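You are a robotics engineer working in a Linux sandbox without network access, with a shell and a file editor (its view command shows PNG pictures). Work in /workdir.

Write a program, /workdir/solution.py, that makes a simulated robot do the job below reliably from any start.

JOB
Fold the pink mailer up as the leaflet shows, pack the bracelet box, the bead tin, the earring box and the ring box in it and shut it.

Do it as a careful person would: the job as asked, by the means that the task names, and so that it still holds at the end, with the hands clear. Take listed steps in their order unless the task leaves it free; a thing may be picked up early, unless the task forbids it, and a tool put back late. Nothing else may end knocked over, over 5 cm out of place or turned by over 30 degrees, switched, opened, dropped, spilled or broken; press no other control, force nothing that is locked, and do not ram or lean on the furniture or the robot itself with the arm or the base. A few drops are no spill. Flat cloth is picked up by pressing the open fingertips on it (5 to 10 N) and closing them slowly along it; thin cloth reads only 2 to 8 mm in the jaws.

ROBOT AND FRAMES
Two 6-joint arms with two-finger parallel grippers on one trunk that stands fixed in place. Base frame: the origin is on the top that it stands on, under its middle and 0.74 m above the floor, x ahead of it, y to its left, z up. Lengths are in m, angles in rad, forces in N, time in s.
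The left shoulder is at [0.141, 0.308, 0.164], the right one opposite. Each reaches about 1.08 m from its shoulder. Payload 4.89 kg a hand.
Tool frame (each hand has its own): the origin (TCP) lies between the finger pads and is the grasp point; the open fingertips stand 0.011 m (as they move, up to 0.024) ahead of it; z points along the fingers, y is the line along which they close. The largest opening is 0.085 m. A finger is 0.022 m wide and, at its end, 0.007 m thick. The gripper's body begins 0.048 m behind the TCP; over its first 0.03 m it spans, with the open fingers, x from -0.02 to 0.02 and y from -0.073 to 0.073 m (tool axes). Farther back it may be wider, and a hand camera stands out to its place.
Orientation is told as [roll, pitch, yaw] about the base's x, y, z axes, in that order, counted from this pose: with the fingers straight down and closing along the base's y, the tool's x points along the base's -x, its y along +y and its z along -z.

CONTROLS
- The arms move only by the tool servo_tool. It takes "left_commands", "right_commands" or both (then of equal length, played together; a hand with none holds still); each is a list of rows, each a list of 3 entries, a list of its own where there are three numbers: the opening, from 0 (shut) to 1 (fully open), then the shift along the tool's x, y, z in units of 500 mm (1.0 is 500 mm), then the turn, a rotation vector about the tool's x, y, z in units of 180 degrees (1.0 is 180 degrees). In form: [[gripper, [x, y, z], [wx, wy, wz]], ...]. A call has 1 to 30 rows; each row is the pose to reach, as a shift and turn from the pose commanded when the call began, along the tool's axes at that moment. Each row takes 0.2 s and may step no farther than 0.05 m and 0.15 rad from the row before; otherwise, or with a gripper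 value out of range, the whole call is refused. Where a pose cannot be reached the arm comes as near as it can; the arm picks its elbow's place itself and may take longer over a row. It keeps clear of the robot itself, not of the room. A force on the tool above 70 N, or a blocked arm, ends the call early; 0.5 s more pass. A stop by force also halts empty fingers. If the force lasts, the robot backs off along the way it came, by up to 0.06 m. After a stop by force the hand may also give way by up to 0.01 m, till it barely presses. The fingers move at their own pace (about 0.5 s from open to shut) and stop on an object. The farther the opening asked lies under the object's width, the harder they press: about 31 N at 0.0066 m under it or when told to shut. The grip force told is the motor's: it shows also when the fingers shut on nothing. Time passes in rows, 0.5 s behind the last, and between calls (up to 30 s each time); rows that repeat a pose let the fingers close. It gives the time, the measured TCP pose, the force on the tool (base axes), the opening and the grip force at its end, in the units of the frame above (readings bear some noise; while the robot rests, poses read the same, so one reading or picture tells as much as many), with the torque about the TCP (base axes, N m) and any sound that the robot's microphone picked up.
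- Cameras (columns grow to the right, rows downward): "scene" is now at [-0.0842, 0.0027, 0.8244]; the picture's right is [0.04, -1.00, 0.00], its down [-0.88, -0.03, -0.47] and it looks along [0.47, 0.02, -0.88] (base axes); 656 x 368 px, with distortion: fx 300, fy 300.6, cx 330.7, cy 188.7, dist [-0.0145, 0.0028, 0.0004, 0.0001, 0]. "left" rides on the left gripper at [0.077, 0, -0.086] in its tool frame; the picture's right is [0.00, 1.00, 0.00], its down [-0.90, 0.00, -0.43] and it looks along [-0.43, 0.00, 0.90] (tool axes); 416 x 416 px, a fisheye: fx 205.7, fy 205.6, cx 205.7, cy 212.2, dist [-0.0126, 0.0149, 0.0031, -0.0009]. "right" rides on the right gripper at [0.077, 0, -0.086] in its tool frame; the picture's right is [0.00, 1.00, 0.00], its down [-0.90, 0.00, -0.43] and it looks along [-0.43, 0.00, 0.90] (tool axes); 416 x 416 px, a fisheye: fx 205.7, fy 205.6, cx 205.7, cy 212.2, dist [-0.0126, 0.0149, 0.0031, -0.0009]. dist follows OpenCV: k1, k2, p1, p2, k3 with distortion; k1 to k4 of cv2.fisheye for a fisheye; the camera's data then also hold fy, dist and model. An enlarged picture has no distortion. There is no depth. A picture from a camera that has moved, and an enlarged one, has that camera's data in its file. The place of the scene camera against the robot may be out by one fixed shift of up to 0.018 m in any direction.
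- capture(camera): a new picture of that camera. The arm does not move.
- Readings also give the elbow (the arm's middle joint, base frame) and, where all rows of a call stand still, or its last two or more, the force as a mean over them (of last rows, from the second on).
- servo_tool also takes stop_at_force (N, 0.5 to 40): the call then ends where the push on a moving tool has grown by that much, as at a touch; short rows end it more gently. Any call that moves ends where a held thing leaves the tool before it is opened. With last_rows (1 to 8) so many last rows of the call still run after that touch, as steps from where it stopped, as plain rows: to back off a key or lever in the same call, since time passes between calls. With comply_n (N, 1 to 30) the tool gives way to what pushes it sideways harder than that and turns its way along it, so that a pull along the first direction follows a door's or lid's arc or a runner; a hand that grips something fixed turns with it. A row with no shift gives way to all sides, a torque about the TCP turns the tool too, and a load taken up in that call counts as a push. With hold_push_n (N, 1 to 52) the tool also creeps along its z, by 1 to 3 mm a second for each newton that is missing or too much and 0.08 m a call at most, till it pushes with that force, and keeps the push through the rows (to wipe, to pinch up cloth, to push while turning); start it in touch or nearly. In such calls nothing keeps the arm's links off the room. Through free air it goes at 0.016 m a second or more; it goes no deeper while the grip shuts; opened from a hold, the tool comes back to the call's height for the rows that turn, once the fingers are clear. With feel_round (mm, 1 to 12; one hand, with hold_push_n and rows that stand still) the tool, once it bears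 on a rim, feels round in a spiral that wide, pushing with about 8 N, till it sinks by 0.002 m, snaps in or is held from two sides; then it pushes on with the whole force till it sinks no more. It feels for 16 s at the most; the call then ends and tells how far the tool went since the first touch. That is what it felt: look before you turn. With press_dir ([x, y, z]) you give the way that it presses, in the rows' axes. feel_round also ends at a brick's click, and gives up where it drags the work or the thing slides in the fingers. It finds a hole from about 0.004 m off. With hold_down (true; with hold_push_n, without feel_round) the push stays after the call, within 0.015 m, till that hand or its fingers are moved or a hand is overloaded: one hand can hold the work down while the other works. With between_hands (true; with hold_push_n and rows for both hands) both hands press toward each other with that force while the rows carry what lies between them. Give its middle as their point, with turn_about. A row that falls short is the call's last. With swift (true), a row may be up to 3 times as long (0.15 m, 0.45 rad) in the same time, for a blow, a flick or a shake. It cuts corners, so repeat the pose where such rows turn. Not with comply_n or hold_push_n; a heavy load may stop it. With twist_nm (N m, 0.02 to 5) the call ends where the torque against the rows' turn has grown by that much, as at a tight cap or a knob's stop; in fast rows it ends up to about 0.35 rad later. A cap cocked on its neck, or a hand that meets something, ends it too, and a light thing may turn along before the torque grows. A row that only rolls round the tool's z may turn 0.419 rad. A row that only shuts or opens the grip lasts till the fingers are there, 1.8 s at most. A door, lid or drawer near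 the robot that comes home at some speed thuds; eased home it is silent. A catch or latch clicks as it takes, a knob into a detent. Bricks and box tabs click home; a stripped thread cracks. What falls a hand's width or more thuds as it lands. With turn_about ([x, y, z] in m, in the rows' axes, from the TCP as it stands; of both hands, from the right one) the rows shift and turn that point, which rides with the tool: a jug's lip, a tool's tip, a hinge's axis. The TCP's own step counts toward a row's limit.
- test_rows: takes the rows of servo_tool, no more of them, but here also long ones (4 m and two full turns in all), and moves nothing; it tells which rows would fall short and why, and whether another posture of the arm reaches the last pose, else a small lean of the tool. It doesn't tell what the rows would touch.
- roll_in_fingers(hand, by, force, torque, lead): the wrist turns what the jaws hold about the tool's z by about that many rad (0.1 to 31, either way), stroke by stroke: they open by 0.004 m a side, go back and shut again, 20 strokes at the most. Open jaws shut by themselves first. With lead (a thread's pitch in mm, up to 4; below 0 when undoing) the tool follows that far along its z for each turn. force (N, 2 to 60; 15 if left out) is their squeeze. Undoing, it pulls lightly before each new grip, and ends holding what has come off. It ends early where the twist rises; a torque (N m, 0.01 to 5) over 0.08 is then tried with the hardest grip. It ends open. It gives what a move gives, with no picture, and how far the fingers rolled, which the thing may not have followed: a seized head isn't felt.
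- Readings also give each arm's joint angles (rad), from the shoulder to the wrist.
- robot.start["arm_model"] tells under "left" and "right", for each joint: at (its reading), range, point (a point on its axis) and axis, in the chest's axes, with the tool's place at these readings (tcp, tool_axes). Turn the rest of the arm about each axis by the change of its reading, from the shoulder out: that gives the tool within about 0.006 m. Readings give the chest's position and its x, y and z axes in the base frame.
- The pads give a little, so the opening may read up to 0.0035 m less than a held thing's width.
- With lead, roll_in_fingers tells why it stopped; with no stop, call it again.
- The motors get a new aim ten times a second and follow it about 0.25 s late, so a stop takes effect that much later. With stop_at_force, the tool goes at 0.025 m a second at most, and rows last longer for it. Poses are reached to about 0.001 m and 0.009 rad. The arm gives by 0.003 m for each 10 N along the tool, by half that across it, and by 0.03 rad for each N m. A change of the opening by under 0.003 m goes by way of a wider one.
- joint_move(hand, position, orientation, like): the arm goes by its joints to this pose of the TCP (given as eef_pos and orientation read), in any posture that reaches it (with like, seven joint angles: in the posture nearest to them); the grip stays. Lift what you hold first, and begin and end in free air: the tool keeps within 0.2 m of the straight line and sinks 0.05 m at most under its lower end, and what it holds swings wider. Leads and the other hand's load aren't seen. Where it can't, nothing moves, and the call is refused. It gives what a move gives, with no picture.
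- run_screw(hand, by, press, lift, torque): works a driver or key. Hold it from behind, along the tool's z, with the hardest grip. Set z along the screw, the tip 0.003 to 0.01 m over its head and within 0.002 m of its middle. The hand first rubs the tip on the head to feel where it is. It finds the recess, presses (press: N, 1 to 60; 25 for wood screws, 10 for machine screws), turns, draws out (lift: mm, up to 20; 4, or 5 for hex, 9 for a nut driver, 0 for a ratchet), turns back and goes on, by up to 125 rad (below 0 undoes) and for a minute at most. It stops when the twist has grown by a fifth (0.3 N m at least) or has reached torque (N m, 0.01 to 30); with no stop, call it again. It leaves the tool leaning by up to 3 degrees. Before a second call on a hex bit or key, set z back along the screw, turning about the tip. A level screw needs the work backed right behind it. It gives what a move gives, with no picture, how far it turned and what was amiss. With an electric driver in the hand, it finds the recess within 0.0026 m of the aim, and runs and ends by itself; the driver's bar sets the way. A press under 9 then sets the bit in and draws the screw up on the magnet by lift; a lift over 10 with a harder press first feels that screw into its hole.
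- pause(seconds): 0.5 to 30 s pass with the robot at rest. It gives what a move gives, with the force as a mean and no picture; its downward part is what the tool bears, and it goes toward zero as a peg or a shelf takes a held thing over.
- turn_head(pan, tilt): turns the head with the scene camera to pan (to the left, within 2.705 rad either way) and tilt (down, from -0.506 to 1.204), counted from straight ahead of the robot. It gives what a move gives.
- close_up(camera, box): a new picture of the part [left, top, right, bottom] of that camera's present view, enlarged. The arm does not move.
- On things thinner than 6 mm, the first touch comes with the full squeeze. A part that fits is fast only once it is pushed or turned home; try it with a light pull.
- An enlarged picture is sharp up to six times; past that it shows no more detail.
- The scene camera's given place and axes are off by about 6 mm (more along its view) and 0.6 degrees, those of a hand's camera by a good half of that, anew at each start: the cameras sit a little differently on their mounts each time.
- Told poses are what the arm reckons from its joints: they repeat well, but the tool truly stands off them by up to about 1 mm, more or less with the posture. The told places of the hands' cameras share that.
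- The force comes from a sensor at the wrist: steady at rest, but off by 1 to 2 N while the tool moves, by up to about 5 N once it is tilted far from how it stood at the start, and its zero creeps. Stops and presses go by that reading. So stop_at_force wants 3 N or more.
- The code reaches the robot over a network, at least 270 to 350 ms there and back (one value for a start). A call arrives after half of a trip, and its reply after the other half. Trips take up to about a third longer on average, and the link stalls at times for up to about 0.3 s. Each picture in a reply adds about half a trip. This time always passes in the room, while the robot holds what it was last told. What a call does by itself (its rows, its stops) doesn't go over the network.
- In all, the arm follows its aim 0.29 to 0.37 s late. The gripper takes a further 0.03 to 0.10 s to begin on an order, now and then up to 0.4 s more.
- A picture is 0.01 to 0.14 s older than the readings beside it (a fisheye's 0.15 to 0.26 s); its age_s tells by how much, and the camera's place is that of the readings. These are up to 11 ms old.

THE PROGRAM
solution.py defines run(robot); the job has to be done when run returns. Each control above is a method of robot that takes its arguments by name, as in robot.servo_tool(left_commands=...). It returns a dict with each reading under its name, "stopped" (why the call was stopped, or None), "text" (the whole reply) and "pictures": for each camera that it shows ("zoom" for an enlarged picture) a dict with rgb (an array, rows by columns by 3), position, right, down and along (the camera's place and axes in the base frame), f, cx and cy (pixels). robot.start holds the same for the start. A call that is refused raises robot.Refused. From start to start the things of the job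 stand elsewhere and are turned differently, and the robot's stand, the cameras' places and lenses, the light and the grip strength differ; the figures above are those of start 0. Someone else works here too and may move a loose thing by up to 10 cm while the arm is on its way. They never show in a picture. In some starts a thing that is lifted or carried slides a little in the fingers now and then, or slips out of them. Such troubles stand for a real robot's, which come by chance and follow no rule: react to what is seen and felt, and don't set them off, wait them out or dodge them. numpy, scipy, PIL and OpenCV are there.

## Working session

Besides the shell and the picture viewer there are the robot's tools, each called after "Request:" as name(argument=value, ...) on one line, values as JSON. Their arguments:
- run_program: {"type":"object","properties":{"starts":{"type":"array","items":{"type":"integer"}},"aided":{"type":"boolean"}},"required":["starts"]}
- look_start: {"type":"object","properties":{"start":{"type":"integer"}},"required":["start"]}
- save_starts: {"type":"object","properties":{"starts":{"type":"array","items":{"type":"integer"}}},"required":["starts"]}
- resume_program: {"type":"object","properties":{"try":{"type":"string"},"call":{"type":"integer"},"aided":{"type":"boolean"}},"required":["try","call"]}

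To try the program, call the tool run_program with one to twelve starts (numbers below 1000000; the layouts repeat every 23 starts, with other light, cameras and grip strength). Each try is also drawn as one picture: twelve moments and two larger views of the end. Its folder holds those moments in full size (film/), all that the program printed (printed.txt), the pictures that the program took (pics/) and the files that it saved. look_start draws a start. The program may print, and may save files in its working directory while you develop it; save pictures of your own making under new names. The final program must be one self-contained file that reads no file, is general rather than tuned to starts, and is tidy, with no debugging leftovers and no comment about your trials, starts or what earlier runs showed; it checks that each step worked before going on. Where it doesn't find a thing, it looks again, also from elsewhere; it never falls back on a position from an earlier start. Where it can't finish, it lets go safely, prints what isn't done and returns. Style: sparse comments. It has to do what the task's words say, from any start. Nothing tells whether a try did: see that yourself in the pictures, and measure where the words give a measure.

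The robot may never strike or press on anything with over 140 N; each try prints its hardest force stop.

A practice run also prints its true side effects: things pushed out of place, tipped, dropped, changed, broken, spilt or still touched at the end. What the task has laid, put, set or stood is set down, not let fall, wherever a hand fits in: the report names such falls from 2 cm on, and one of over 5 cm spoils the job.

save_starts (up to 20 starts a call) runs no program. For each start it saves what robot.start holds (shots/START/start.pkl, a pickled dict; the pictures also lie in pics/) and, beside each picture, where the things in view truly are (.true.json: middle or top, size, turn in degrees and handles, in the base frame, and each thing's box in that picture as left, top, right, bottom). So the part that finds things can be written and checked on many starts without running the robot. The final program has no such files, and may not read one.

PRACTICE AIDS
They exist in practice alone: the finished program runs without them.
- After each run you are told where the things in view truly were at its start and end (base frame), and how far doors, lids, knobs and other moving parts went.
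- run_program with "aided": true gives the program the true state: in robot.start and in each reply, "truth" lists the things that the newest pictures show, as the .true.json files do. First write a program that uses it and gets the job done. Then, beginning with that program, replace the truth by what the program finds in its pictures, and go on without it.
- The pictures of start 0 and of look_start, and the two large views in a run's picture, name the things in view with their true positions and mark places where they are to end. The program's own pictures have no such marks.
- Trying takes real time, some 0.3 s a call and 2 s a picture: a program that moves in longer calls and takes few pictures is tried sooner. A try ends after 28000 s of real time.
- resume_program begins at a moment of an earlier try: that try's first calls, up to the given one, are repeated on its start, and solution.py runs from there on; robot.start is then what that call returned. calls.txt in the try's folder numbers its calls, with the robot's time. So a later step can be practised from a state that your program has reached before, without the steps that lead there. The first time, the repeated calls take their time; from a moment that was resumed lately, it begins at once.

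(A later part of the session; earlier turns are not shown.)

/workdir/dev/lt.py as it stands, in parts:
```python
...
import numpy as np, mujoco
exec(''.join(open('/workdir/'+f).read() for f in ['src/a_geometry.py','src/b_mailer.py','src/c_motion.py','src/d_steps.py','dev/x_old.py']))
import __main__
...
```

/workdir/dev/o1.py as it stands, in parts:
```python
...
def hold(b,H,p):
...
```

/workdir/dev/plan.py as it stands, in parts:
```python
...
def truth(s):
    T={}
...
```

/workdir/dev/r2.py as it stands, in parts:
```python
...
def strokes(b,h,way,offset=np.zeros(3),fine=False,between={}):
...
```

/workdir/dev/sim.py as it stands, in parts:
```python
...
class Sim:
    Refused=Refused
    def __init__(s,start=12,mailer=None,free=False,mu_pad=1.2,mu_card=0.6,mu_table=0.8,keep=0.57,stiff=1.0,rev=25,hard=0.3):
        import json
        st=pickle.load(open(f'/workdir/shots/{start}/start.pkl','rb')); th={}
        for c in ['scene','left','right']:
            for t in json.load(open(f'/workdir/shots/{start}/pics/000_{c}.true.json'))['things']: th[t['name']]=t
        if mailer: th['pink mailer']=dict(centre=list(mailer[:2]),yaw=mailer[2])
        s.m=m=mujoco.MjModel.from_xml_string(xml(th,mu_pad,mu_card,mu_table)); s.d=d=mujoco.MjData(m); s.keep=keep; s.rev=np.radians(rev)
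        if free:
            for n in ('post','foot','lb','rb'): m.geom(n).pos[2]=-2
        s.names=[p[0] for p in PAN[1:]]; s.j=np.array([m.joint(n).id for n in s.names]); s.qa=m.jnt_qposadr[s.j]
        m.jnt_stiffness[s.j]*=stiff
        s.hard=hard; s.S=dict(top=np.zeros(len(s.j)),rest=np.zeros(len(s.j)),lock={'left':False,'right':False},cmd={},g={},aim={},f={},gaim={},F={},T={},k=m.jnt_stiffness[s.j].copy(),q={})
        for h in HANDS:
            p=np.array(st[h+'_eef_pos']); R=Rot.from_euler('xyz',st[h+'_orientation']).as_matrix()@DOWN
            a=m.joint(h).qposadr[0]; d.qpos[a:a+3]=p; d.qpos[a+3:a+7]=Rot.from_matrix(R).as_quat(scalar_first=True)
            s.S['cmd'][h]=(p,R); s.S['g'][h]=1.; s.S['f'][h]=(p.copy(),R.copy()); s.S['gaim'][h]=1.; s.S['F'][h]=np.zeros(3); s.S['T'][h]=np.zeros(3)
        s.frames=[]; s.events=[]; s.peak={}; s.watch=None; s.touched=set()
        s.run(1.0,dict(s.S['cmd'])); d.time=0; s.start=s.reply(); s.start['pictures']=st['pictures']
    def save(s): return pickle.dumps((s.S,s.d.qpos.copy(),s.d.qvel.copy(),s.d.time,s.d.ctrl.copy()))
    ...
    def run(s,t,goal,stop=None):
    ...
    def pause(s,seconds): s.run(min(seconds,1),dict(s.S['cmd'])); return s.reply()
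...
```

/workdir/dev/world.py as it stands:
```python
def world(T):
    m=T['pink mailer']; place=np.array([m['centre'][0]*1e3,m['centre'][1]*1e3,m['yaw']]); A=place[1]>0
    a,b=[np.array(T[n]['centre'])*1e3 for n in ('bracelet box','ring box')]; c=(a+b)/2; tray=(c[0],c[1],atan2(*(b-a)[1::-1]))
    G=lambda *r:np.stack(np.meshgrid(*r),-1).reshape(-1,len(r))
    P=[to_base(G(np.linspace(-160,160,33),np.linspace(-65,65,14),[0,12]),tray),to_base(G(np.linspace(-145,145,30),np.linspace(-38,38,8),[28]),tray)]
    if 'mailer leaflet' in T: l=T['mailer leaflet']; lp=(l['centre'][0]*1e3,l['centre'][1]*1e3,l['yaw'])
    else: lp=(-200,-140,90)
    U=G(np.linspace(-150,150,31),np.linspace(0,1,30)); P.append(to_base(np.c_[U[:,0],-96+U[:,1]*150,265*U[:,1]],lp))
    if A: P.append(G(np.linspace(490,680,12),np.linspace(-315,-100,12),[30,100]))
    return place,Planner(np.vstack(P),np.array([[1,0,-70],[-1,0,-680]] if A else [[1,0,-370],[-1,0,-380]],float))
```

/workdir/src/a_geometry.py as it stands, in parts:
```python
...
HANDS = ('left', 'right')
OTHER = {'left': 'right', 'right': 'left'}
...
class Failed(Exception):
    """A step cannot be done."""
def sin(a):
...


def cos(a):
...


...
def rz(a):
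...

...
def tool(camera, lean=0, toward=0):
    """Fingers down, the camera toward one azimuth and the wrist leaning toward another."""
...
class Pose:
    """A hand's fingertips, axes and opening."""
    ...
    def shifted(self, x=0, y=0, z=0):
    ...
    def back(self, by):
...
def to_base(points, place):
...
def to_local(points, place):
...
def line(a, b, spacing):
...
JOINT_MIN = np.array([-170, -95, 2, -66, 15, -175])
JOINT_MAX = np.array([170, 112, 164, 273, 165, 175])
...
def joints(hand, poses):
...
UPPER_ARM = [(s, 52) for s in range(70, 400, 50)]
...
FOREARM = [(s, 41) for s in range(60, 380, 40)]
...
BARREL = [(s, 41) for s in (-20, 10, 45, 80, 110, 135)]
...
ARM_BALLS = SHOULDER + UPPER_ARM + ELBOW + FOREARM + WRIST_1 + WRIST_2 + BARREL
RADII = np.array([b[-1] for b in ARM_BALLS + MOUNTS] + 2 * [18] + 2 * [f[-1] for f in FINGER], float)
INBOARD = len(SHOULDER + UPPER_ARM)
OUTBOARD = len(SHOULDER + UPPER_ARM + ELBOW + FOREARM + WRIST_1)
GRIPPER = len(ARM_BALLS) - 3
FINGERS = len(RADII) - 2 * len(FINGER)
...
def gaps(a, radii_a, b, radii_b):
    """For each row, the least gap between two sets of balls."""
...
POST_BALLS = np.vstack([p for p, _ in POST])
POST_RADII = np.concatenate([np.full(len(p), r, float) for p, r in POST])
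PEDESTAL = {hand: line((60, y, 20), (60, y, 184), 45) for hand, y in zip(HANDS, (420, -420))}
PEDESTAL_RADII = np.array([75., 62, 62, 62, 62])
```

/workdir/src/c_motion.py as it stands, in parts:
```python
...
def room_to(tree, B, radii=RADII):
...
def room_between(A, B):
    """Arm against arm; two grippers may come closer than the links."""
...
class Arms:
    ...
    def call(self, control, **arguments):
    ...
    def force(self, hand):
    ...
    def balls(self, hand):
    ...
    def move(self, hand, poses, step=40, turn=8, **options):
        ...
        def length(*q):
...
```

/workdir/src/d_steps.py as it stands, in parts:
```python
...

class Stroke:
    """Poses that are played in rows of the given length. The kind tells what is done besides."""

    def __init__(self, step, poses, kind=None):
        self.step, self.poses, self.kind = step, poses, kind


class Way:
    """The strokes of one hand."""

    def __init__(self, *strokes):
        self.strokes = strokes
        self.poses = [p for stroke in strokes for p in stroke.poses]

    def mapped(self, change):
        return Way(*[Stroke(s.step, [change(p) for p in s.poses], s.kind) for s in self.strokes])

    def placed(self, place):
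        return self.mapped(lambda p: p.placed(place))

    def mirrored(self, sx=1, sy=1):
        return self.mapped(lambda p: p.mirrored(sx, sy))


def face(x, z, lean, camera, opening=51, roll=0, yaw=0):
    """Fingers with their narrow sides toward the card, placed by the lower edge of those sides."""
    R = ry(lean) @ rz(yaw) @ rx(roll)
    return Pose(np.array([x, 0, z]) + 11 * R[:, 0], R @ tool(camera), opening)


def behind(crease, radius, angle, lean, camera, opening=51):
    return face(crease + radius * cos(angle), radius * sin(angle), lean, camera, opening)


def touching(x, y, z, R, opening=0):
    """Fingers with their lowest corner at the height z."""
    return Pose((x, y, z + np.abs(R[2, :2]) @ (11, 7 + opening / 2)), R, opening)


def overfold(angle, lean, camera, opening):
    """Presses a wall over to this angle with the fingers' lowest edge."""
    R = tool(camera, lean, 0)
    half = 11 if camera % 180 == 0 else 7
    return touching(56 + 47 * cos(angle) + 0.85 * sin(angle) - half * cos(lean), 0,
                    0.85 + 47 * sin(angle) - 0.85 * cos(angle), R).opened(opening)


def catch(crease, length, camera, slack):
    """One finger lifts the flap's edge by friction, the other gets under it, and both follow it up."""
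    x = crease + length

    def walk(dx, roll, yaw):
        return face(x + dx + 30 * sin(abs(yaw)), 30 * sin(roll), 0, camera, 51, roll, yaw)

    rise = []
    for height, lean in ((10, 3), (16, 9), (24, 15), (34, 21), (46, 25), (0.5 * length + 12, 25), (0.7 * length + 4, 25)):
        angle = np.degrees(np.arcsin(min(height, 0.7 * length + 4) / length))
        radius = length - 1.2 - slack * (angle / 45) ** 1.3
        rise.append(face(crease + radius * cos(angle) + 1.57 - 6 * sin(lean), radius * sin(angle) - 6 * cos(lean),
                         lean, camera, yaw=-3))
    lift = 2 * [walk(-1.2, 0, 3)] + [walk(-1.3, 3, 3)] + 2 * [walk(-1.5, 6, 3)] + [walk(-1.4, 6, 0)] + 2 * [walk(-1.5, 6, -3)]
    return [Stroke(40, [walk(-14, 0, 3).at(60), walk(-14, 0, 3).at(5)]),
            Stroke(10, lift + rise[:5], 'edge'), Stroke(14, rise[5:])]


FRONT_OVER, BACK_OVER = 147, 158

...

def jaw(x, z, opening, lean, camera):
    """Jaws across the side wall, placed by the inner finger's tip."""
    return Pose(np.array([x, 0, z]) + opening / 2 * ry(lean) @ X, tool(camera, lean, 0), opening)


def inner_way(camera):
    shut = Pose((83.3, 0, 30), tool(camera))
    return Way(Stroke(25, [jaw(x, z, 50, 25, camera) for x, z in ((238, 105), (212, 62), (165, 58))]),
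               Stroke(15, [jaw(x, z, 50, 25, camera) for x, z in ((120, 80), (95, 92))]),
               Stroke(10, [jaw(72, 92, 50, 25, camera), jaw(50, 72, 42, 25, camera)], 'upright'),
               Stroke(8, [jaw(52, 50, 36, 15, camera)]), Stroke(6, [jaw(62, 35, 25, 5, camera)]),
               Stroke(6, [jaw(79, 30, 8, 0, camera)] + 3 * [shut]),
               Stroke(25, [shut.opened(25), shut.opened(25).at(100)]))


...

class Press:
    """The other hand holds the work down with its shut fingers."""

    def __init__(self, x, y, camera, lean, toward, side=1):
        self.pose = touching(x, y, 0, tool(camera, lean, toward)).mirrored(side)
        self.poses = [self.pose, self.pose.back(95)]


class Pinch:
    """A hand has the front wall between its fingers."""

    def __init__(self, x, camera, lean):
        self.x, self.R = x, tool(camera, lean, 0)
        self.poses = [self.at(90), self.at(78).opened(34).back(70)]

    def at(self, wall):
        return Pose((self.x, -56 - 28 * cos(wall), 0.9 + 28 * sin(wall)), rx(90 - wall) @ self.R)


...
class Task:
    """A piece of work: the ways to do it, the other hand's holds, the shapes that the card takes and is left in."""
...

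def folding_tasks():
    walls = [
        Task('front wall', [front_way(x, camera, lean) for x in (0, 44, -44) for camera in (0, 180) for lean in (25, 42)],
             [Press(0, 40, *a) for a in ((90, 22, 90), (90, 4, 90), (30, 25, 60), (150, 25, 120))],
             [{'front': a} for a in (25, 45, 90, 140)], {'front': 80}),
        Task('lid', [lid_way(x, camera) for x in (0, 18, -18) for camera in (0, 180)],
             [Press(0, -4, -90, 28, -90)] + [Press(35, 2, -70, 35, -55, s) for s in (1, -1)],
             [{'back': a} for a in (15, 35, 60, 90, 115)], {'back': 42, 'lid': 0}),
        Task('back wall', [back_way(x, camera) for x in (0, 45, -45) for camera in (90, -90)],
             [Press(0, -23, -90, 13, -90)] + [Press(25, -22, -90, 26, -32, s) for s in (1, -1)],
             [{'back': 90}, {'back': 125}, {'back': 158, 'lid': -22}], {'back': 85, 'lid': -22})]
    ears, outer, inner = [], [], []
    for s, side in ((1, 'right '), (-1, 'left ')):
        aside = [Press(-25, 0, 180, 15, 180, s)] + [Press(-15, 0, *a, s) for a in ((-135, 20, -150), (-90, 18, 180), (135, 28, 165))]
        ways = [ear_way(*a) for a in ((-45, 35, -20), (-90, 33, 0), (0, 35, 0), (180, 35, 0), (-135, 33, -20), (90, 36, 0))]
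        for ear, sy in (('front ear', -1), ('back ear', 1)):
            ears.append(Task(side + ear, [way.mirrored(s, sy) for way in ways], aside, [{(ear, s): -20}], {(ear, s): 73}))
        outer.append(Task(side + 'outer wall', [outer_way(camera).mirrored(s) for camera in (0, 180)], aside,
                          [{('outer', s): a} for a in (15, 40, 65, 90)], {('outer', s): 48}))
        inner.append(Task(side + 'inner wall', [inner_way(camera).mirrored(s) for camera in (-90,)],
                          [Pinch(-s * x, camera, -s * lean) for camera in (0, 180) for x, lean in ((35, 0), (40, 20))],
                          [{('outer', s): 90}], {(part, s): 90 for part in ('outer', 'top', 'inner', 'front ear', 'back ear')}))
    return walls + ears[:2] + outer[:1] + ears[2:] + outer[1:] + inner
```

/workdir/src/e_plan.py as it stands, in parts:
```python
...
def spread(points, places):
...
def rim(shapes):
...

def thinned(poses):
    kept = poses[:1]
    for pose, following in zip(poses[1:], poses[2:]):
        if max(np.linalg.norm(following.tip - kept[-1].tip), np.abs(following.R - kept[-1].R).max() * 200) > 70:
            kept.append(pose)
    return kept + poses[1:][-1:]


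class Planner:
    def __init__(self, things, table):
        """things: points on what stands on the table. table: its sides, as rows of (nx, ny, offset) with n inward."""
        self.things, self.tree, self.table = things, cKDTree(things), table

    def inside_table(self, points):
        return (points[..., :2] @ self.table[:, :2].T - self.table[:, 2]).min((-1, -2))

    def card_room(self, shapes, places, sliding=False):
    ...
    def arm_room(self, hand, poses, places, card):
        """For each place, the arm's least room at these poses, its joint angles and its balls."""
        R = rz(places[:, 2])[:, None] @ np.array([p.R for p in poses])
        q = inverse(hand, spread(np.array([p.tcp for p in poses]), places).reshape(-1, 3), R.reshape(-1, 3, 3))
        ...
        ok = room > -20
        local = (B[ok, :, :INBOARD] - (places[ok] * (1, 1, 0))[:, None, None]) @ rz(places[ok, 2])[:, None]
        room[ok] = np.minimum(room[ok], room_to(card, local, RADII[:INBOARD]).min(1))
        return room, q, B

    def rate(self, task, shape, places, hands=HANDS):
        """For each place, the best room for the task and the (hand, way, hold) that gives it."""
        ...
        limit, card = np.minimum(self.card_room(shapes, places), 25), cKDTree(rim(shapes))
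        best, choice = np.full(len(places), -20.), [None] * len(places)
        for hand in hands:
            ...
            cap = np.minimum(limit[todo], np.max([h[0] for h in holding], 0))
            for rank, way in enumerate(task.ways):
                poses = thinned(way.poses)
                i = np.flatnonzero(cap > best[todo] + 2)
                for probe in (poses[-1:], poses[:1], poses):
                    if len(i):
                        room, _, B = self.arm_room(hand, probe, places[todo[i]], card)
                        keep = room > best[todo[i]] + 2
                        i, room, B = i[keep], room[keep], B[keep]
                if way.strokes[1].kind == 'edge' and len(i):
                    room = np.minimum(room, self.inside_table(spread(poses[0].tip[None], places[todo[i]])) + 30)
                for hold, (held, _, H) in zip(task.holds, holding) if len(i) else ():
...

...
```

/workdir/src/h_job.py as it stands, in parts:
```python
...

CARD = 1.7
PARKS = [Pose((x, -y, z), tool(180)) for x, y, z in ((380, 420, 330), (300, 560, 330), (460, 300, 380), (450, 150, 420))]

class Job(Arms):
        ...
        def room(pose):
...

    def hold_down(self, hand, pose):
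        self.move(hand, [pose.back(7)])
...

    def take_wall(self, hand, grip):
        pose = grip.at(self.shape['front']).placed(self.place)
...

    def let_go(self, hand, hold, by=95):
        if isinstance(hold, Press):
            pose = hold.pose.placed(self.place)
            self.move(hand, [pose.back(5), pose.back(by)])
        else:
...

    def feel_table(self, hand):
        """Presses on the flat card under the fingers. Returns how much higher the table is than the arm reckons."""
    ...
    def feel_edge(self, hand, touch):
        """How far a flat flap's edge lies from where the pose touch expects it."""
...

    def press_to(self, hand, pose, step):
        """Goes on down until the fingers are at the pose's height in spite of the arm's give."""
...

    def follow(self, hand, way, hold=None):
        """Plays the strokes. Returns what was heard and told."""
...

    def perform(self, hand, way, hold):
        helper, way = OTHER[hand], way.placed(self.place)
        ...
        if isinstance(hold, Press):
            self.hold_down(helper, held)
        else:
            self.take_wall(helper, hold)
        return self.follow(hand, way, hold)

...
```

```bash
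cd /workdir && python3 - <<'EOF'
import re
p='src/d_steps.py'; s=open(p).read()
def between(s,a,b,new):
    i=s.index(a); j=s.index(b,i); return s[:i]+new+s[j:]
s=between(s,'class Stroke:','class Way:','''class Stroke:
    """Poses that are played in rows of the given length. The kind tells what is done besides."""

    def __init__(self, step, poses, kind=None):
        self.step, self.poses, self.kind = step, poses, kind


''')
s=between(s,'def behind(','def touching(','''def behind(crease, radius, angle, lean, camera, opening=51):
    """Fingers on the outside of a flap that stands at this angle."""
    heel = 22 * max(0, -sin(angle + lean))
    return face(crease + radius * cos(angle) + heel * sin(angle), radius * sin(angle) - heel * cos(angle), lean, camera, opening)


''')
s=between(s,'def overfold(','def catch(','')
s=between(s,'FRONT_OVER, BACK_OVER','def jaw(','''FRONT_OVER, BACK_OVER = 148, 147


def front_way(x, camera, lean):
    swing = [(50, 62, 27)] + [(48, a, lean) for a in (90, 118, 134, FRONT_OVER)]
    return Way(*catch(56, 61.7, camera, 0), Stroke(10, [behind(56, *p, camera) for p in swing], 'set'),
               Stroke(25, [face(50, 56, lean, camera), face(72, 100, lean, camera)])).placed((x, 0, -90))


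def back_way(x, camera):
    """Lifts the lid by its edge, slides down behind it and presses the wall over."""
    def at(*poses):
        return [behind(56, *p, camera) for p in poses]

    return Way(*catch(56, 228.6, camera, 6), Stroke(25, at((214, 58, 25), (212, 72, 25), (212, 90, 25), (208, 104, 25))),
               Stroke(20, at((150, 106, 25), (95, 108, 28), (52, 112, 32))),
               Stroke(10, at((48, 126, 32), (48, BACK_OVER, 32)), 'set'),
               Stroke(20, at((48, 115, 32), (52, 85, 32), (110, 62, 32), (200, 62, 25)))).placed((x, 0, 90))


def ear_way(camera, lean, toward):
    """For the right back ear."""
    def tip(x, y, z):
        return Pose((x, y, z), tool(camera, lean, toward))

    return Way(Stroke(30, [tip(165, 102, 18).back(70), tip(165, 102, 18), tip(122, 100, 15)]),
               Stroke(12, [tip(116, 60, 15), tip(104, 25, 15), tip(78, 17, 17), tip(54, 28, 17)], 'set'),
               Stroke(25, [tip(75, 6, 18), tip(104, -4, 20), tip(104, -4, 20).back(80)]))


def outer_way(camera):
    return Way(*catch(85.8, 129.9, camera, 14), Stroke(14, [behind(85.8, 108, a, 25, camera) for a in (60, 76, 92)]),
               Stroke(25, [behind(85.8, r, a, 25, camera) for r, a in ((110, 72), (150, 66))]))


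''')
s=s.replace("jaw(50, 72, 42, 25, camera)], 'upright')","jaw(50, 72, 42, 25, camera)])")
s=between(s,'class Press:','class Pinch:','''class Press:
    """The other hand holds the work down. Open fingers hold it against turning too."""

    def __init__(self, x, y, camera, lean, toward, side=1, opening=0):
        self.pose = touching(x, y, 0, tool(camera, lean, toward), opening).mirrored(side)
        self.poses = [self.pose, self.pose.back(95)]
        self.force = 20 if opening else 9


''')
s=s[:s.index('def folding_tasks():')]+'''def wall_tasks():
    on_flap = [Press(x, 0, camera, lean, 0, s, 64) for s in (1, -1) for x, camera, lean in ((175, 0, 14), (185, 180, 32))]
    return [
        Task('front wall', [front_way(x, camera, lean) for x in (0, 44, -44) for camera in (0, 180) for lean in (25, 42)],
             [Press(0, 40, *a) for a in ((90, 22, 90), (90, 4, 90), (30, 25, 60), (150, 25, 120))],
             [{'front': a} for a in (25, 45, 90, 140)], {'front': 88}),
        Task('back wall', [back_way(x, camera) for x in (0, 20, -20) for camera in (0, 180)], on_flap,
             [{'back': a} for a in range(10, 150, 17)], {'back': 86})]


def side_tasks(s):
    side = 'right ' if s > 0 else 'left '
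    aside = [Press(-25, 0, 180, 15, 180, s)] + [Press(-15, 0, *a, s) for a in ((-135, 20, -150), (-90, 18, 180), (135, 28, 165))]
    ways = [ear_way(*a) for a in ((-45, 35, -20), (-90, 33, 0), (0, 35, 0), (180, 35, 0), (-135, 33, -20), (90, 36, 0))]
    ears = [Task(side + ear, [way.mirrored(s, sy) for way in ways], aside, [{(ear, s): -20}], {(ear, s): 88})
            for ear, sy in (('front ear', -1), ('back ear', 1))]
    return ears + [
        Task(side + 'outer wall', [outer_way(camera).mirrored(s) for camera in (0, 180)], aside,
             [{('outer', s): a} for a in (15, 40, 65, 90)], {('outer', s): 48}),
        Task(side + 'inner wall', [inner_way(camera).mirrored(s) for camera in (-90,)], aside,
             [{('outer', s): 90}], {(part, s): 90 for part in ('outer', 'top', 'inner', 'front ear', 'back ear')})]


def folding_tasks():
    right, left = side_tasks(1), side_tasks(-1)
    return wall_tasks() + right[:2] + left + right[2:]
'''
open(p,'w').write(s)

p='src/e_plan.py'; s=open(p).read()
s=between(s,'def thinned(','class Planner:','''def thinned(poses):
    kept = poses[:1]
    for pose in poses[1:-1]:
        if max(np.linalg.norm(pose.tip - kept[-1].tip), np.abs(pose.R - kept[-1].R).max() * 350) > 30:
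            kept.append(pose)
    return kept + poses[1:][-1:]


''')
s=s.replace('''        local = (B[ok, :, :INBOARD] - (places[ok] * (1, 1, 0))[:, None, None]) @ rz(places[ok, 2])[:, None]
        room[ok] = np.minimum(room[ok], room_to(card, local, RADII[:INBOARD]).min(1))''','''        local = (B[ok, :, :LINKS] - (places[ok] * (1, 1, 0))[:, None, None]) @ rz(places[ok, 2])[:, None]
        room[ok] = np.minimum(room[ok], room_to(card, local, RADII[:LINKS]).min(1) - 6)''')
s=s.replace("for probe in (poses[-1:], poses[:1], poses):","for probe in (poses[-1:], poses[:1], poses[2::5], poses):")
open(p,'w').write(s)

p='src/a_geometry.py'; s=open(p).read()
s=s.replace("GRIPPER = len(ARM_BALLS) - 3","LINKS = len(ARM_BALLS) - len(BARREL)\nGRIPPER = len(ARM_BALLS) - 3")
open(p,'w').write(s)

p='src/h_job.py'; s=open(p).read()
s=between(s,'    def hold_down(','    def take_wall(','''    def hold_down(self, hand, hold):
        pose = hold.pose.placed(self.place)
        self.move(hand, [pose.back(7)])
        free = self.force(hand)
        for z in np.arange(3, 7, 1.5) + (hold.force - 9) / 3.3:
            self.move(hand, 2 * [pose.shifted(z=-z)], 10)
            if (self.force(hand) - free)[2] > hold.force:
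                return
        raise Failed('the %s hand finds nothing to hold down' % hand)

''')
s=between(s,'    def press_to(','    def follow(','')
s=between(s,'    def follow(','    def perform(','''    def follow(self, hand, way):
        """Plays the strokes. Returns what was heard and told."""
        offset, text = np.zeros(3), ''
        for stroke in way.strokes:
            if stroke.kind == 'edge':
                offset = self.feel_edge(hand, stroke.poses[0])
            elif stroke.kind == 'table':
                offset = (self.feel_table(hand) + 0.1) * Z
                self.move(hand, [self.aim[hand].shifted(z=7), stroke.poses[0].shifted(z=6)], 20)
            text += self.move(hand, [p.shifted(*offset) for p in stroke.poses], stroke.step)
            if stroke.kind == 'set':
                self.call('pause', seconds=SETTING_TIME)
        return text

''')
s=s.replace("self.hold_down(helper, held)","self.hold_down(helper, hold)").replace("        return self.follow(hand, way, hold)","        text = self.follow(hand, way)\n        self.let_go(helper, hold)\n        return text")
s=s.replace("CARD = 1.7","CARD = 1.7\nSETTING_TIME = 9")
s=s.replace("def let_go(self, hand, hold, by=95):","def let_go(self, hand, hold):").replace("[pose.back(5), pose.back(by)]","[pose.back(5), pose.back(95)]")
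open(p,'w').write(s)
EOF
sed -i 's/else: lp=(-200,-140,90)/else: lp=(-175,-124,91)/' dev/world.py; cat dev/plan.py; sed -n 104,112p dev/sim.py; sed -n 162p dev/sim.py
```

```text
"""planning only, on the true layouts"""
import sys,json,time,glob; import numpy as np
exec(''.join(open(f).read() for f in sorted(glob.glob('/workdir/src/[a-e]_*.py'))))
def truth(s):
    T={}
    for c in ('scene','left','right'):
        for t in json.load(open(f'/workdir/shots/{s}/pics/000_{c}.true.json'))['things']: T[t['name']]=t
    return T
exec(open('/workdir/dev/world.py').read())
import os; ONLY=int(os.environ.get('N',0))
if __name__=='__main__':
  for s in map(int,sys.argv[1:]):
    t0=time.time(); place,P=world(truth(s)); tasks=folding_tasks(); shape={}; out='%d %s'%(s,place.astype(int))
    try:
      for i,t in enumerate(tasks):
        r,c=P.rate(t,shape,place[None])
        if r[0]<2 and i:
            h,g,path=P.new_place(tasks[i:],shape,place); place=path[-1]; out+='\n    carry %s %d->%s'%(h[0],len(path),place.astype(int))
        elif r[0]<2:
            sh=P.shove(t,place)
            if sh: place=sh[2]; out+=' shove %s->%s'%(sh[0][0],place.astype(int))
        r,c=P.rate(t,shape,place[None])
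        out+=' %s:%s%d%d(%d)'%(''.join(w[0] for w in t.name.split()),*((c[0][0][0],t.ways.index(c[0][1]),t.holds.index(c[0][2])) if c[0] else ('-',0,0)),r[0]); shape.update(t.after)
        if ONLY and i+1>=ONLY: break
    except Failed as e: out+=' FAILED %s'%e
    print(out,'%.0fs'%(time.time()-t0),flush=True)
    def crease(s):
        m,d,S=s.m,s.d,s.S; q=d.qpos[s.qa]; r=S['rest']; y=np.radians(11)
        r[:]=np.maximum(r,np.where(q>r+y,s.keep*(q-y),-9)); r[:]=np.minimum(r,np.where(q<-y,np.minimum(0.3*S['top'],9)*np.clip(1+q/1.0,0,1)+s.keep*(q+y),np.maximum(q,0)+np.maximum(y,0.43*S['top'])))
        top=S['top']; top[:]=np.maximum(top,np.abs(q)); m.qpos_spring[s.qa]=r; m.jnt_stiffness[s.j]=S['k']/0.13*0.08*(1+s.hard*top)/np.maximum(y,top-s.keep*(top-y))
        for n,sg in (('left',-1),('right',1)):
            i=[s.names.index(n+x) for x in (' outer wall',' wall top',' inner wall')]; a=np.cumsum(q[i])
            x=85.8+62*np.cos(a[0])+5*np.cos(a[1])+60.6*np.cos(a[2]); z=62*np.sin(a[0])+5*np.sin(a[1])+60.6*np.sin(a[2])
            if not S['lock'][n] and abs(x-81)<2.5 and z<5 and abs(a[0]-np.pi/2)<0.2: S['lock'][n]=True; s.events.append('click '+n)
            if S['lock'][n]: m.qpos_spring[s.qa[i]]=np.pi/2; m.jnt_stiffness[s.j[i]]=3
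    def pause(s,seconds): s.run(min(seconds,1),dict(s.S['cmd'])); return s.reply()
```

```bash
cd /workdir && python3 - <<'EOF'
p='dev/sim.py'; s=open(p).read()
s=s.replace("    def pause(s,seconds): s.run(","    def pause(s,seconds):\n        if seconds>5: s.S['rest'][:]=np.maximum(s.S['rest'],np.where(s.d.qpos[s.qa]>0.17,0.64*(s.d.qpos[s.qa]-0.166),-9))\n        s.run(")
open(p,'w').write(s)
EOF
sed -i 's/mu_table=0.8,/mu_table=0.7,/' dev/sim.py
(dev/py dev/plan.py 12 6 0 13 > /tmp/p1.txt 2>&1 &); dev/py dev/plan.py 7 18 2 17 > /tmp/p2.txt 2>&1; sleep 20; cat /tmp/p1.txt /tmp/p2.txt
```

```text
12 [ 247 -132   93] fw:l01(25)
    carry l 13->[247 -92 213] bw:r22(6)
    carry l 9->[ 287 -252  293] rfe:r00(13) rbe:r00(14) lfe:l40(14) lbe:l00(14) low:l00(14)
    carry l 4->[ 267 -192  293] liw:l03(18) row:r00(5) riw:r03(25) 67s
7 [ 43 153 -78] shove r->[ 30 211 -78] fw:l42(13) FAILED found no place for the back wall 5s
18 [ 78 163 -60] shove l->[ 51 208 -60] fw:l02(9) FAILED found no place for the back wall 10s
2 [ 246 -152   81] fw:l02(25)
    carry l 14->[266 -92 211] bw:r22(5)
    carry l 10->[ 306 -272  281] rfe:r40(5) rbe:r00(5) lfe:l00(5) lbe:l00(5) low:l00(5) liw:l00(5) row:r00(5) riw:r00(5) 50s
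17 [  71  172 -111] fw:l40(-16) FAILED found no place for the back wall 8s
```

```bash
cd /workdir && cat /tmp/p1.txt | tail -4; cat > dev/diag.py <<'EOF'
import sys; from plan import *
def diag(P,task,shape,places):
    shapes=[shape]+[{**shape,**s} for s in task.shapes]; lim=P.card_room(shapes,places); card=cKDTree(rim(shapes)); none=cKDTree([[9e3,0,0]])
    print('places',len(places),'card ok',(lim>5).sum()); places=places[lim>5]
    for hand in HANDS:
        H=[P.arm_room(OTHER[hand],h.poses,places,card) for h in task.holds]; H0=[P.arm_room(OTHER[hand],h.poses,places,none)[0] for h in task.holds]
        print(hand,'holds ok',[(h[0]>5).sum().item() for h in H],'ignoring card',[(h>5).sum().item() for h in H0])
        anyh=np.max([h[0] for h in H],0)>5
        for w in task.ways:
            ps=thinned(w.poses); r,_,B=P.arm_room(hand,ps,places,card); r0=P.arm_room(hand,ps,places,none)[0]
            k=np.flatnonzero((r>5)&anyh); both=[((h[0][k]>5)&(room_between(B[k],h[2][k,:1]).min(1)>5)).sum().item() for h in H] if len(k) else 0
            print('   way',len(ps),'own',(r0>5).sum(),'with card',(r>5).sum(),'with hold',len(k),'apart',both)
if __name__=='__main__':
    s=int(sys.argv[1]); place,P=world(truth(s)); T=folding_tasks(); shape={}
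    for t in T[:int(sys.argv[2])]: shape.update(t.after)
    G=np.stack(np.meshgrid(np.arange(60,440,30.),np.arange(-400,420,30.),np.arange(0,360,15.)),-1).reshape(-1,3); G=G[P.card_room([shape],G,True)>3]
    diag(P,T[int(sys.argv[2])],shape,G)
EOF
dev/py dev/diag.py 7 1;  dev/py dev/diag.py 12 1
```

```text
12 [ 247 -132   93] fw:l01(25)
    carry l 13->[247 -92 213] bw:r22(6)
    carry l 9->[ 287 -252  293] rfe:r00(13) rbe:r00(14) lfe:l40(14) lbe:l00(14) low:l00(14)
    carry l 4->[ 267 -192  293] liw:l03(18) row:r00(5) riw:r03(25) 67s
places 881 card ok 38
left holds ok [0, 0, 9, 6] ignoring card [0, 0, 9, 6]
   way 21 own 14 with card 0 with hold 0 apart 0
   way 21 own 15 with card 0 with hold 0 apart 0
   way 21 own 16 with card 0 with hold 0 apart 0
   way 21 own 17 with card 0 with hold 0 apart 0
   way 21 own 11 with card 0 with hold 0 apart 0
   way 21 own 12 with card 0 with hold 0 apart 0
right holds ok [8, 16, 4, 4] ignoring card [8, 16, 4, 4]
   way 21 own 5 with card 0 with hold 0 apart 0
   way 21 own 6 with card 0 with hold 0 apart 0
   way 21 own 5 with card 0 with hold 0 apart 0
   way 21 own 6 with card 0 with hold 0 apart 0
   way 21 own 4 with card 0 with hold 0 apart 0
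   way 21 own 5 with card 0 with hold 0 apart 0
places 1399 card ok 622
left holds ok [98, 103, 283, 384] ignoring card [222, 263, 369, 418]
   way 21 own 345 with card 0 with hold 0 apart 0
   way 21 own 366 with card 0 with hold 0 apart 0
   way 21 own 341 with card 0 with hold 0 apart 0
   way 21 own 362 with card 0 with hold 0 apart 0
   way 21 own 347 with card 29 with hold 19 apart [6, 6, 1, 0]
   way 21 own 370 with card 29 with hold 19 apart [6, 6, 0, 0]
right holds ok [240, 118, 412, 344] ignoring card [264, 118, 426, 344]
   way 21 own 296 with card 0 with hold 0 apart 0
   way 21 own 435 with card 0 with hold 0 apart 0
   way 21 own 269 with card 7 with hold 7 apart [0, 0, 7, 7]
   way 21 own 416 with card 7 with hold 7 apart [0, 0, 7, 7]
   way 21 own 326 with card 0 with hold 0 apart 0
   way 21 own 461 with card 0 with hold 0 apart 0
```

```bash
cd /workdir && pkill -f plan.py; python3 - <<'EOF'
def between(s,a,b,new):
    i=s.index(a); j=s.index(b,i); return s[:i]+new+s[j:]
p='src/d_steps.py'; s=open(p).read()
s=between(s,'class Stroke:','def face(','''class Stroke:
    """Poses that are played in rows of the given length. The kind tells what is done besides."""

    def __init__(self, step, poses, kind=None):
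        self.step, self.poses, self.kind = step, poses, kind


class Way:
    """The strokes of one hand. The last few are late: by then the card has left where it lay."""

    def __init__(self, *strokes, late=0):
        self.strokes, self.late = strokes, late
        self.poses = [p for stroke in strokes for p in stroke.poses]

    def phases(self):
        count = sum(len(stroke.poses) for stroke in self.strokes[:len(self.strokes) - self.late])
        return self.poses[:count], self.poses[count:]

    def mapped(self, change):
        return Way(*[Stroke(s.step, [change(p) for p in s.poses], s.kind) for s in self.strokes], late=self.late)

    def placed(self, place):
        return self.mapped(lambda p: p.placed(place))

    def mirrored(self, sx=1, sy=1):
        return self.mapped(lambda p: p.mirrored(sx, sy))


''')
s=s.replace("(110, 62, 32), (200, 62, 25)))).placed((x, 0, 90))","(110, 62, 32), (200, 62, 25))), late=3).placed((x, 0, 90))")
s=s.replace("[{'back': a} for a in range(10, 150, 17)]","[{'back': a} for a in (10, 27, 44, 61, 78, 95, 112, 130, 147)]")
open(p,'w').write(s)
p='src/e_plan.py'; s=open(p).read()
s=s.replace('''    def rate(self''','''    def way_room(self, hand, way, places, cards):
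        found = [self.arm_room(hand, thinned(poses), places, card) for poses, card in zip(way.phases(), cards) if poses]
        return np.min([f[0] for f in found], 0), np.concatenate([f[2] for f in found], 1)

    def rate(self''')
s=s.replace("        best, choice = np.full(len(places), -20.)","        late_card = cKDTree(rim(shapes[len(shapes) // 2 + 1:] + [{**shape, **task.after}]))\n        best, choice = np.full(len(places), -20.)")
s=between(s,"                poses = thinned(way.poses)\n","                if way.strokes[1]",'''                i = np.flatnonzero(cap > best[todo] + 2)
                for probe in (way.poses[:1], way.phases()[0][3::4]):
                    if len(i):
                        i = i[self.arm_room(hand, probe, places[todo[i]], card)[0] > best[todo[i]] + 2]
                if len(i):
                    room, B = self.way_room(hand, way, places[todo[i]], (card, late_card))
''')
s=s.replace("spread(poses[0].tip[None]","spread(way.poses[0].tip[None]").replace("for rank, way in enumerate(task.ways):","for way in task.ways:")
open(p,'w').write(s)
p='dev/diag.py'; s=open(p).read()
s=s.replace("ps=thinned(w.poses); r,_,B=P.arm_room(hand,ps,places,card); r0=P.arm_room(hand,ps,places,none)[0]","ps=thinned(w.poses); r,B=P.way_room(hand,w,places,(card,cKDTree(rim(shapes[len(shapes)//2+1:]+[{**shape,**task.after}])))); r0=P.arm_room(hand,ps,places,none)[0]")
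open(p,'w').write(s)
EOF
dev/py dev/diag.py 7 1;  dev/py dev/diag.py 12 1
```

```text
places 881 card ok 32
left holds ok [0, 0, 6, 5] ignoring card [0, 0, 6, 5]
   way 21 own 8 with card 2 with hold 0 apart 0
   way 21 own 10 with card 2 with hold 0 apart 0
   way 21 own 9 with card 2 with hold 0 apart 0
   way 21 own 10 with card 2 with hold 0 apart 0
   way 21 own 7 with card 2 with hold 0 apart 0
   way 21 own 9 with card 2 with hold 0 apart 0
right holds ok [6, 9, 4, 4] ignoring card [6, 9, 4, 4]
   way 21 own 6 with card 5 with hold 0 apart 0
   way 21 own 7 with card 6 with hold 0 apart 0
   way 21 own 5 with card 3 with hold 0 apart 0
   way 21 own 6 with card 4 with hold 0 apart 0
   way 21 own 5 with card 5 with hold 0 apart 0
   way 21 own 6 with card 6 with hold 0 apart 0
places 1399 card ok 611
left holds ok [97, 102, 278, 377] ignoring card [219, 260, 364, 411]
   way 21 own 337 with card 311 with hold 213 apart [39, 43, 20, 20]
   way 21 own 358 with card 333 with hold 235 apart [39, 43, 18, 20]
   way 21 own 333 with card 305 with hold 204 apart [38, 47, 22, 21]
   way 21 own 354 with card 326 with hold 225 apart [38, 47, 22, 21]
   way 21 own 339 with card 318 with hold 221 apart [42, 38, 19, 19]
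   way 21 own 362 with card 341 with hold 244 apart [42, 38, 12, 19]
right holds ok [236, 115, 407, 340] ignoring card [259, 115, 421, 340]
   way 21 own 292 with card 143 with hold 131 apart [0, 0, 96, 80]
   way 21 own 428 with card 230 with hold 202 apart [0, 0, 144, 112]
   way 21 own 265 with card 145 with hold 134 apart [1, 0, 87, 73]
   way 21 own 409 with card 231 with hold 204 apart [3, 2, 135, 103]
   way 21 own 319 with card 148 with hold 136 apart [0, 0, 107, 90]
   way 21 own 452 with card 243 with hold 213 apart [0, 0, 156, 123]
```

```bash
cd /workdir && cat > /tmp/a.py <<'EOF'
from plan import *
s=int(sys.argv[1]); place,P=world(truth(s)); T=folding_tasks(); shape={'front':88}; task=T[1]
G=np.stack(np.meshgrid(np.arange(60,480,20.),np.arange(-100,560,20.),np.arange(0,360,10.)),-1).reshape(-1,3); G=G[P.card_room([shape],G,True)>3]
shapes=[shape]+[{**shape,**s} for s in task.shapes]; lim=P.card_room(shapes,G); G=G[lim>3]; lim=lim[lim>3]
card=cKDTree(rim(shapes)); late=cKDTree(rim(shapes[len(shapes)//2+1:]+[{**shape,**task.after}]))
W={h:np.max([P.way_room(h,w,G,(card,late))[0] for w in task.ways],0) for h in HANDS}
H={h:np.max([P.arm_room(h,x.poses,G,card)[0] for x in task.holds],0) for h in HANDS}
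r,_=P.rate(task,shape,G)
from PIL import Image,ImageDraw
im=Image.new('RGB',(1500,520),'white'); d=ImageDraw.Draw(im)
for k,(nm,v) in enumerate((('card',lim),('work l',W['left']),('work r',W['right']),('all',r))):
    f=lambda x,y:(k*375+240-y*0.42,330-x*0.6)
    for p in P.things[::3]: d.point(f(*p[:2]),'gray')
    for c,rad in (((0,0),47),((60,420),75)): a,b=f(c[0]+rad,c[1]+rad),f(c[0]-rad,c[1]-rad); d.ellipse([a,b],outline='black')
    for p,x in zip(G,v):
        if x>0: d.line([f(*p[:2]),f(*to_base((0,12,0),p)[:2])],'green' if x>8 else 'red')
    d.text((k*375+10,500),nm,'black')
im.save('m1.png')
for i in np.argsort(-r)[:12]: print(G[i],lim[i].round(),W['left'][i].round(),H['right'][i].round(),W['right'][i].round(),H['left'][i].round(),r[i].round())
import collections; print(sorted(collections.Counter((G[G[:,1]<300,2]).astype(int).tolist()).items()))
for i in np.flatnonzero((np.abs(G[:,2]-95)<30)&(G[:,1]<300))[::3]: print(G[i],lim[i].round(),W['left'][i].round(),H['right'][i].round(),W['right'][i].round(),H['left'][i].round(),r[i].round())
EOF
dev/py /tmp/a.py 7
```

```text
[460. 540.  60.] 94.0 19.0 26.0 -999.0 62.0 17.0
[460. 460. 310.] 31.0 15.0 23.0 -999.0 62.0 15.0
[460. 480. 310.] 47.0 14.0 24.0 -999.0 62.0 14.0
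[320. 540. 310.] 85.0 14.0 14.0 -999.0 14.0 14.0
[420. 440. 320.] 14.0 14.0 19.0 -999.0 9.0 14.0
[420. 460. 320.] 31.0 14.0 20.0 -999.0 16.0 14.0
[460. 500. 310.] 65.0 14.0 26.0 -999.0 62.0 14.0
[280. 540. 320.] 45.0 14.0 35.0 -999.0 4.0 14.0
[280. 520. 320.] 34.0 14.0 20.0 -999.0 -0.0 14.0
[300. 520. 320.] 52.0 15.0 14.0 -999.0 -1.0 14.0
[260. 540. 320.] 30.0 14.0 26.0 -999.0 5.0 14.0
[260. 520. 280.] 24.0 13.0 45.0 -999.0 25.0 13.0
[(0, 1), (70, 7), (80, 7), (90, 7), (100, 11), (110, 4), (180, 1), (230, 1), (240, 1), (250, 1), (260, 2), (270, 1), (280, 1), (290, 1), (300, 1), (310, 1), (330, 1)]
[100. 160.  70.] 4.0 -24.0 -32.0 -73.0 -68.0 -20.0
[ 60. 180.  70.] 13.0 -17.0 -31.0 -69.0 -48.0 -20.0
[ 80. 180.  80.] 10.0 -19.0 -44.0 -71.0 -63.0 -20.0
[120. 180.  70.] 6.0 -53.0 -40.0 -69.0 -59.0 -20.0
[ 60. 200.  80.] 8.0 -20.0 -59.0 -71.0 -66.0 -20.0
[ 80. 200.  80.] 4.0 -20.0 -54.0 -72.0 -54.0 -20.0
[100. 200.  90.] 11.0 -18.0 -35.0 -71.0 -35.0 -20.0
[140. 200.  90.] 10.0 -21.0 -18.0 -70.0 -18.0 -20.0
[160. 220. 100.] 5.0 -19.0 30.0 -69.0 -3.0 -20.0
[200. 220. 110.] 11.0 -17.0 48.0 -71.0 17.0 -17.0
[240. 220. 100.] 28.0 -29.0 40.0 -45.0 26.0 -20.0
[220. 240. 110.] 14.0 -20.0 32.0 -59.0 10.0 -20.0
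```

```bash
cd /workdir && cat > dev/why.py <<'EOF'
from plan import *
names=['sh']*3+['up']*len(UPPER_ARM)+['el']*3+['fo']*len(FOREARM)+['w1']*5+['w2']*3+['ba']*6+['mount']*5+['kn']*2+['fi']*6
def why(P,h,poses,place,card):
    ps=[p.placed(place) for p in poses]; q=joints(h,ps); B=balls(h,q,np.array([p.opening for p in ps])); outer,radii=B[:,OUTBOARD-5:],RADII[OUTBOARD-5:]
    c=card.query(to_local(np.nan_to_num(B[:,:LINKS]),place))[0]-RADII[:LINKS]-6
    T=dict(joint=10*np.minimum(q-JOINT_MIN,JOINT_MAX-q).min(1),self=gaps(outer,radii,B[:,:INBOARD],RADII[:INBOARD])-30,ped=gaps(outer,radii,PEDESTAL[h],PEDESTAL_RADII)-28,post=gaps(B,RADII,POST_BALLS,POST_RADII)-16,table=(B[:,:GRIPPER,2]-RADII[:GRIPPER]).min(1)-40,things=room_to(P.tree,B[:,OUTBOARD:],RADII[OUTBOARD:])-3,card=c.min(1))
    return ' '.join('%s=%.0f@%d%s'%(k,v.min(),v.argmin(),names[c[v.argmin()].argmin()] if k=='card' else 'q%d'%(np.minimum(q-JOINT_MIN,JOINT_MAX-q)[v.argmin()].argmin()+1) if k=='joint' else '') for k,v in T.items() if not v.min()>15)
EOF
cat > /tmp/a.py <<'EOF'
from why import *
s=int(sys.argv[1]); place,P=world(truth(s)); T=folding_tasks(); shape={'front':88}; task=T[1]
shapes=[shape]+[{**shape,**s} for s in task.shapes]; card=cKDTree(rim(shapes)); late=cKDTree(rim(shapes[len(shapes)//2+1:]+[{**shape,**task.after}]))
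for pl in ((240,220,100),(200,220,110),(220,200,95),(260,230,95)):
    pl=np.array(pl,float); print(pl,P.card_room(shapes,pl[None]))
    for w in task.ways[:6]: print('   ',*[why(P,'left',ps,pl,c)+' |' for ps,c in zip(w.phases(),(card,late))])
EOF
dev/py /tmp/a.py 7
```

```text
[240. 220. 100.] [27.87637391]
    self=-12@8 ped=2@8 card=8@20sh | joint=-23@4q3 self=-51@4 ped=-36@4 |
    self=-12@8 ped=2@8 card=8@20sh | joint=-23@4q3 self=-51@4 ped=-36@4 |
    self=-25@8 ped=-14@8 card=-4@20sh | joint=-56@4q3 self=-72@4 ped=-59@4 |
    self=-25@8 ped=-14@8 card=-4@20sh | joint=-56@4q3 self=-72@4 ped=-59@4 |
    self=2@8 card=7@2w1 | joint=10@4q3 self=-29@4 ped=-13@4 card=11@4w1 |
    self=2@8 card=7@2w1 | joint=10@4q3 self=-29@4 ped=-13@4 card=11@4w1 |
[200. 220. 110.] [10.86877315]
    post=7@11 card=-13@8w1 | self=-17@4 ped=-2@4 card=-1@4w1 |
    post=7@11 card=-13@8w1 | self=-17@4 ped=-2@4 card=-1@4w1 |
    card=-8@7w1 | joint=2@4q3 self=-34@4 ped=-22@4 |
    card=-8@7w1 | joint=2@4q3 self=-34@4 ped=-22@4 |
    post=-13@11 card=-12@8w1 | self=-0@4 card=-19@4w1 |
    post=-13@11 card=-12@8w1 | self=-0@4 card=-19@4w1 |
[220. 200.  95.] [12.91754508]
    self=-8@8 ped=7@8 card=13@2w1 | joint=-14@4q3 self=-45@4 ped=-30@4 |
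    self=-8@8 ped=7@8 card=13@2w1 | joint=-14@4q3 self=-45@4 ped=-30@4 |
    self=-21@8 ped=-9@8 card=3@20sh | joint=-47@4q3 self=-66@4 ped=-53@4 |
    self=-21@8 ped=-9@8 card=3@20sh | joint=-47@4q3 self=-66@4 ped=-53@4 |
    self=6@8 card=7@2w1 | self=-24@4 ped=-7@4 card=8@4w1 |
    self=6@8 card=7@2w1 | self=-24@4 ped=-7@4 card=8@4w1 |
[260. 230.  95.] [0.79381365]
    joint=-12@8q3 self=-42@8 ped=-37@8 card=-11@20sh | joint=-62@4q3 self=-76@4 ped=-61@4 |
    joint=-12@8q3 self=-42@8 ped=-37@8 card=-11@20sh | joint=-62@4q3 self=-76@4 ped=-61@4 |
    joint=-29@8q3 self=-52@8 ped=-50@8 card=-25@20sh | joint=-99@4q3 self=-97@4 ped=-86@4 |
    joint=-29@8q3 self=-52@8 ped=-50@8 card=-25@20sh | joint=-99@4q3 self=-97@4 ped=-86@4 |
    joint=8@8q3 self=-30@8 ped=-21@8 card=-1@20sh | joint=-27@4q3 self=-54@4 ped=-37@4 |
    joint=8@8q3 self=-30@8 ped=-21@8 card=-1@20sh | joint=-27@4q3 self=-54@4 ped=-37@4 |
```

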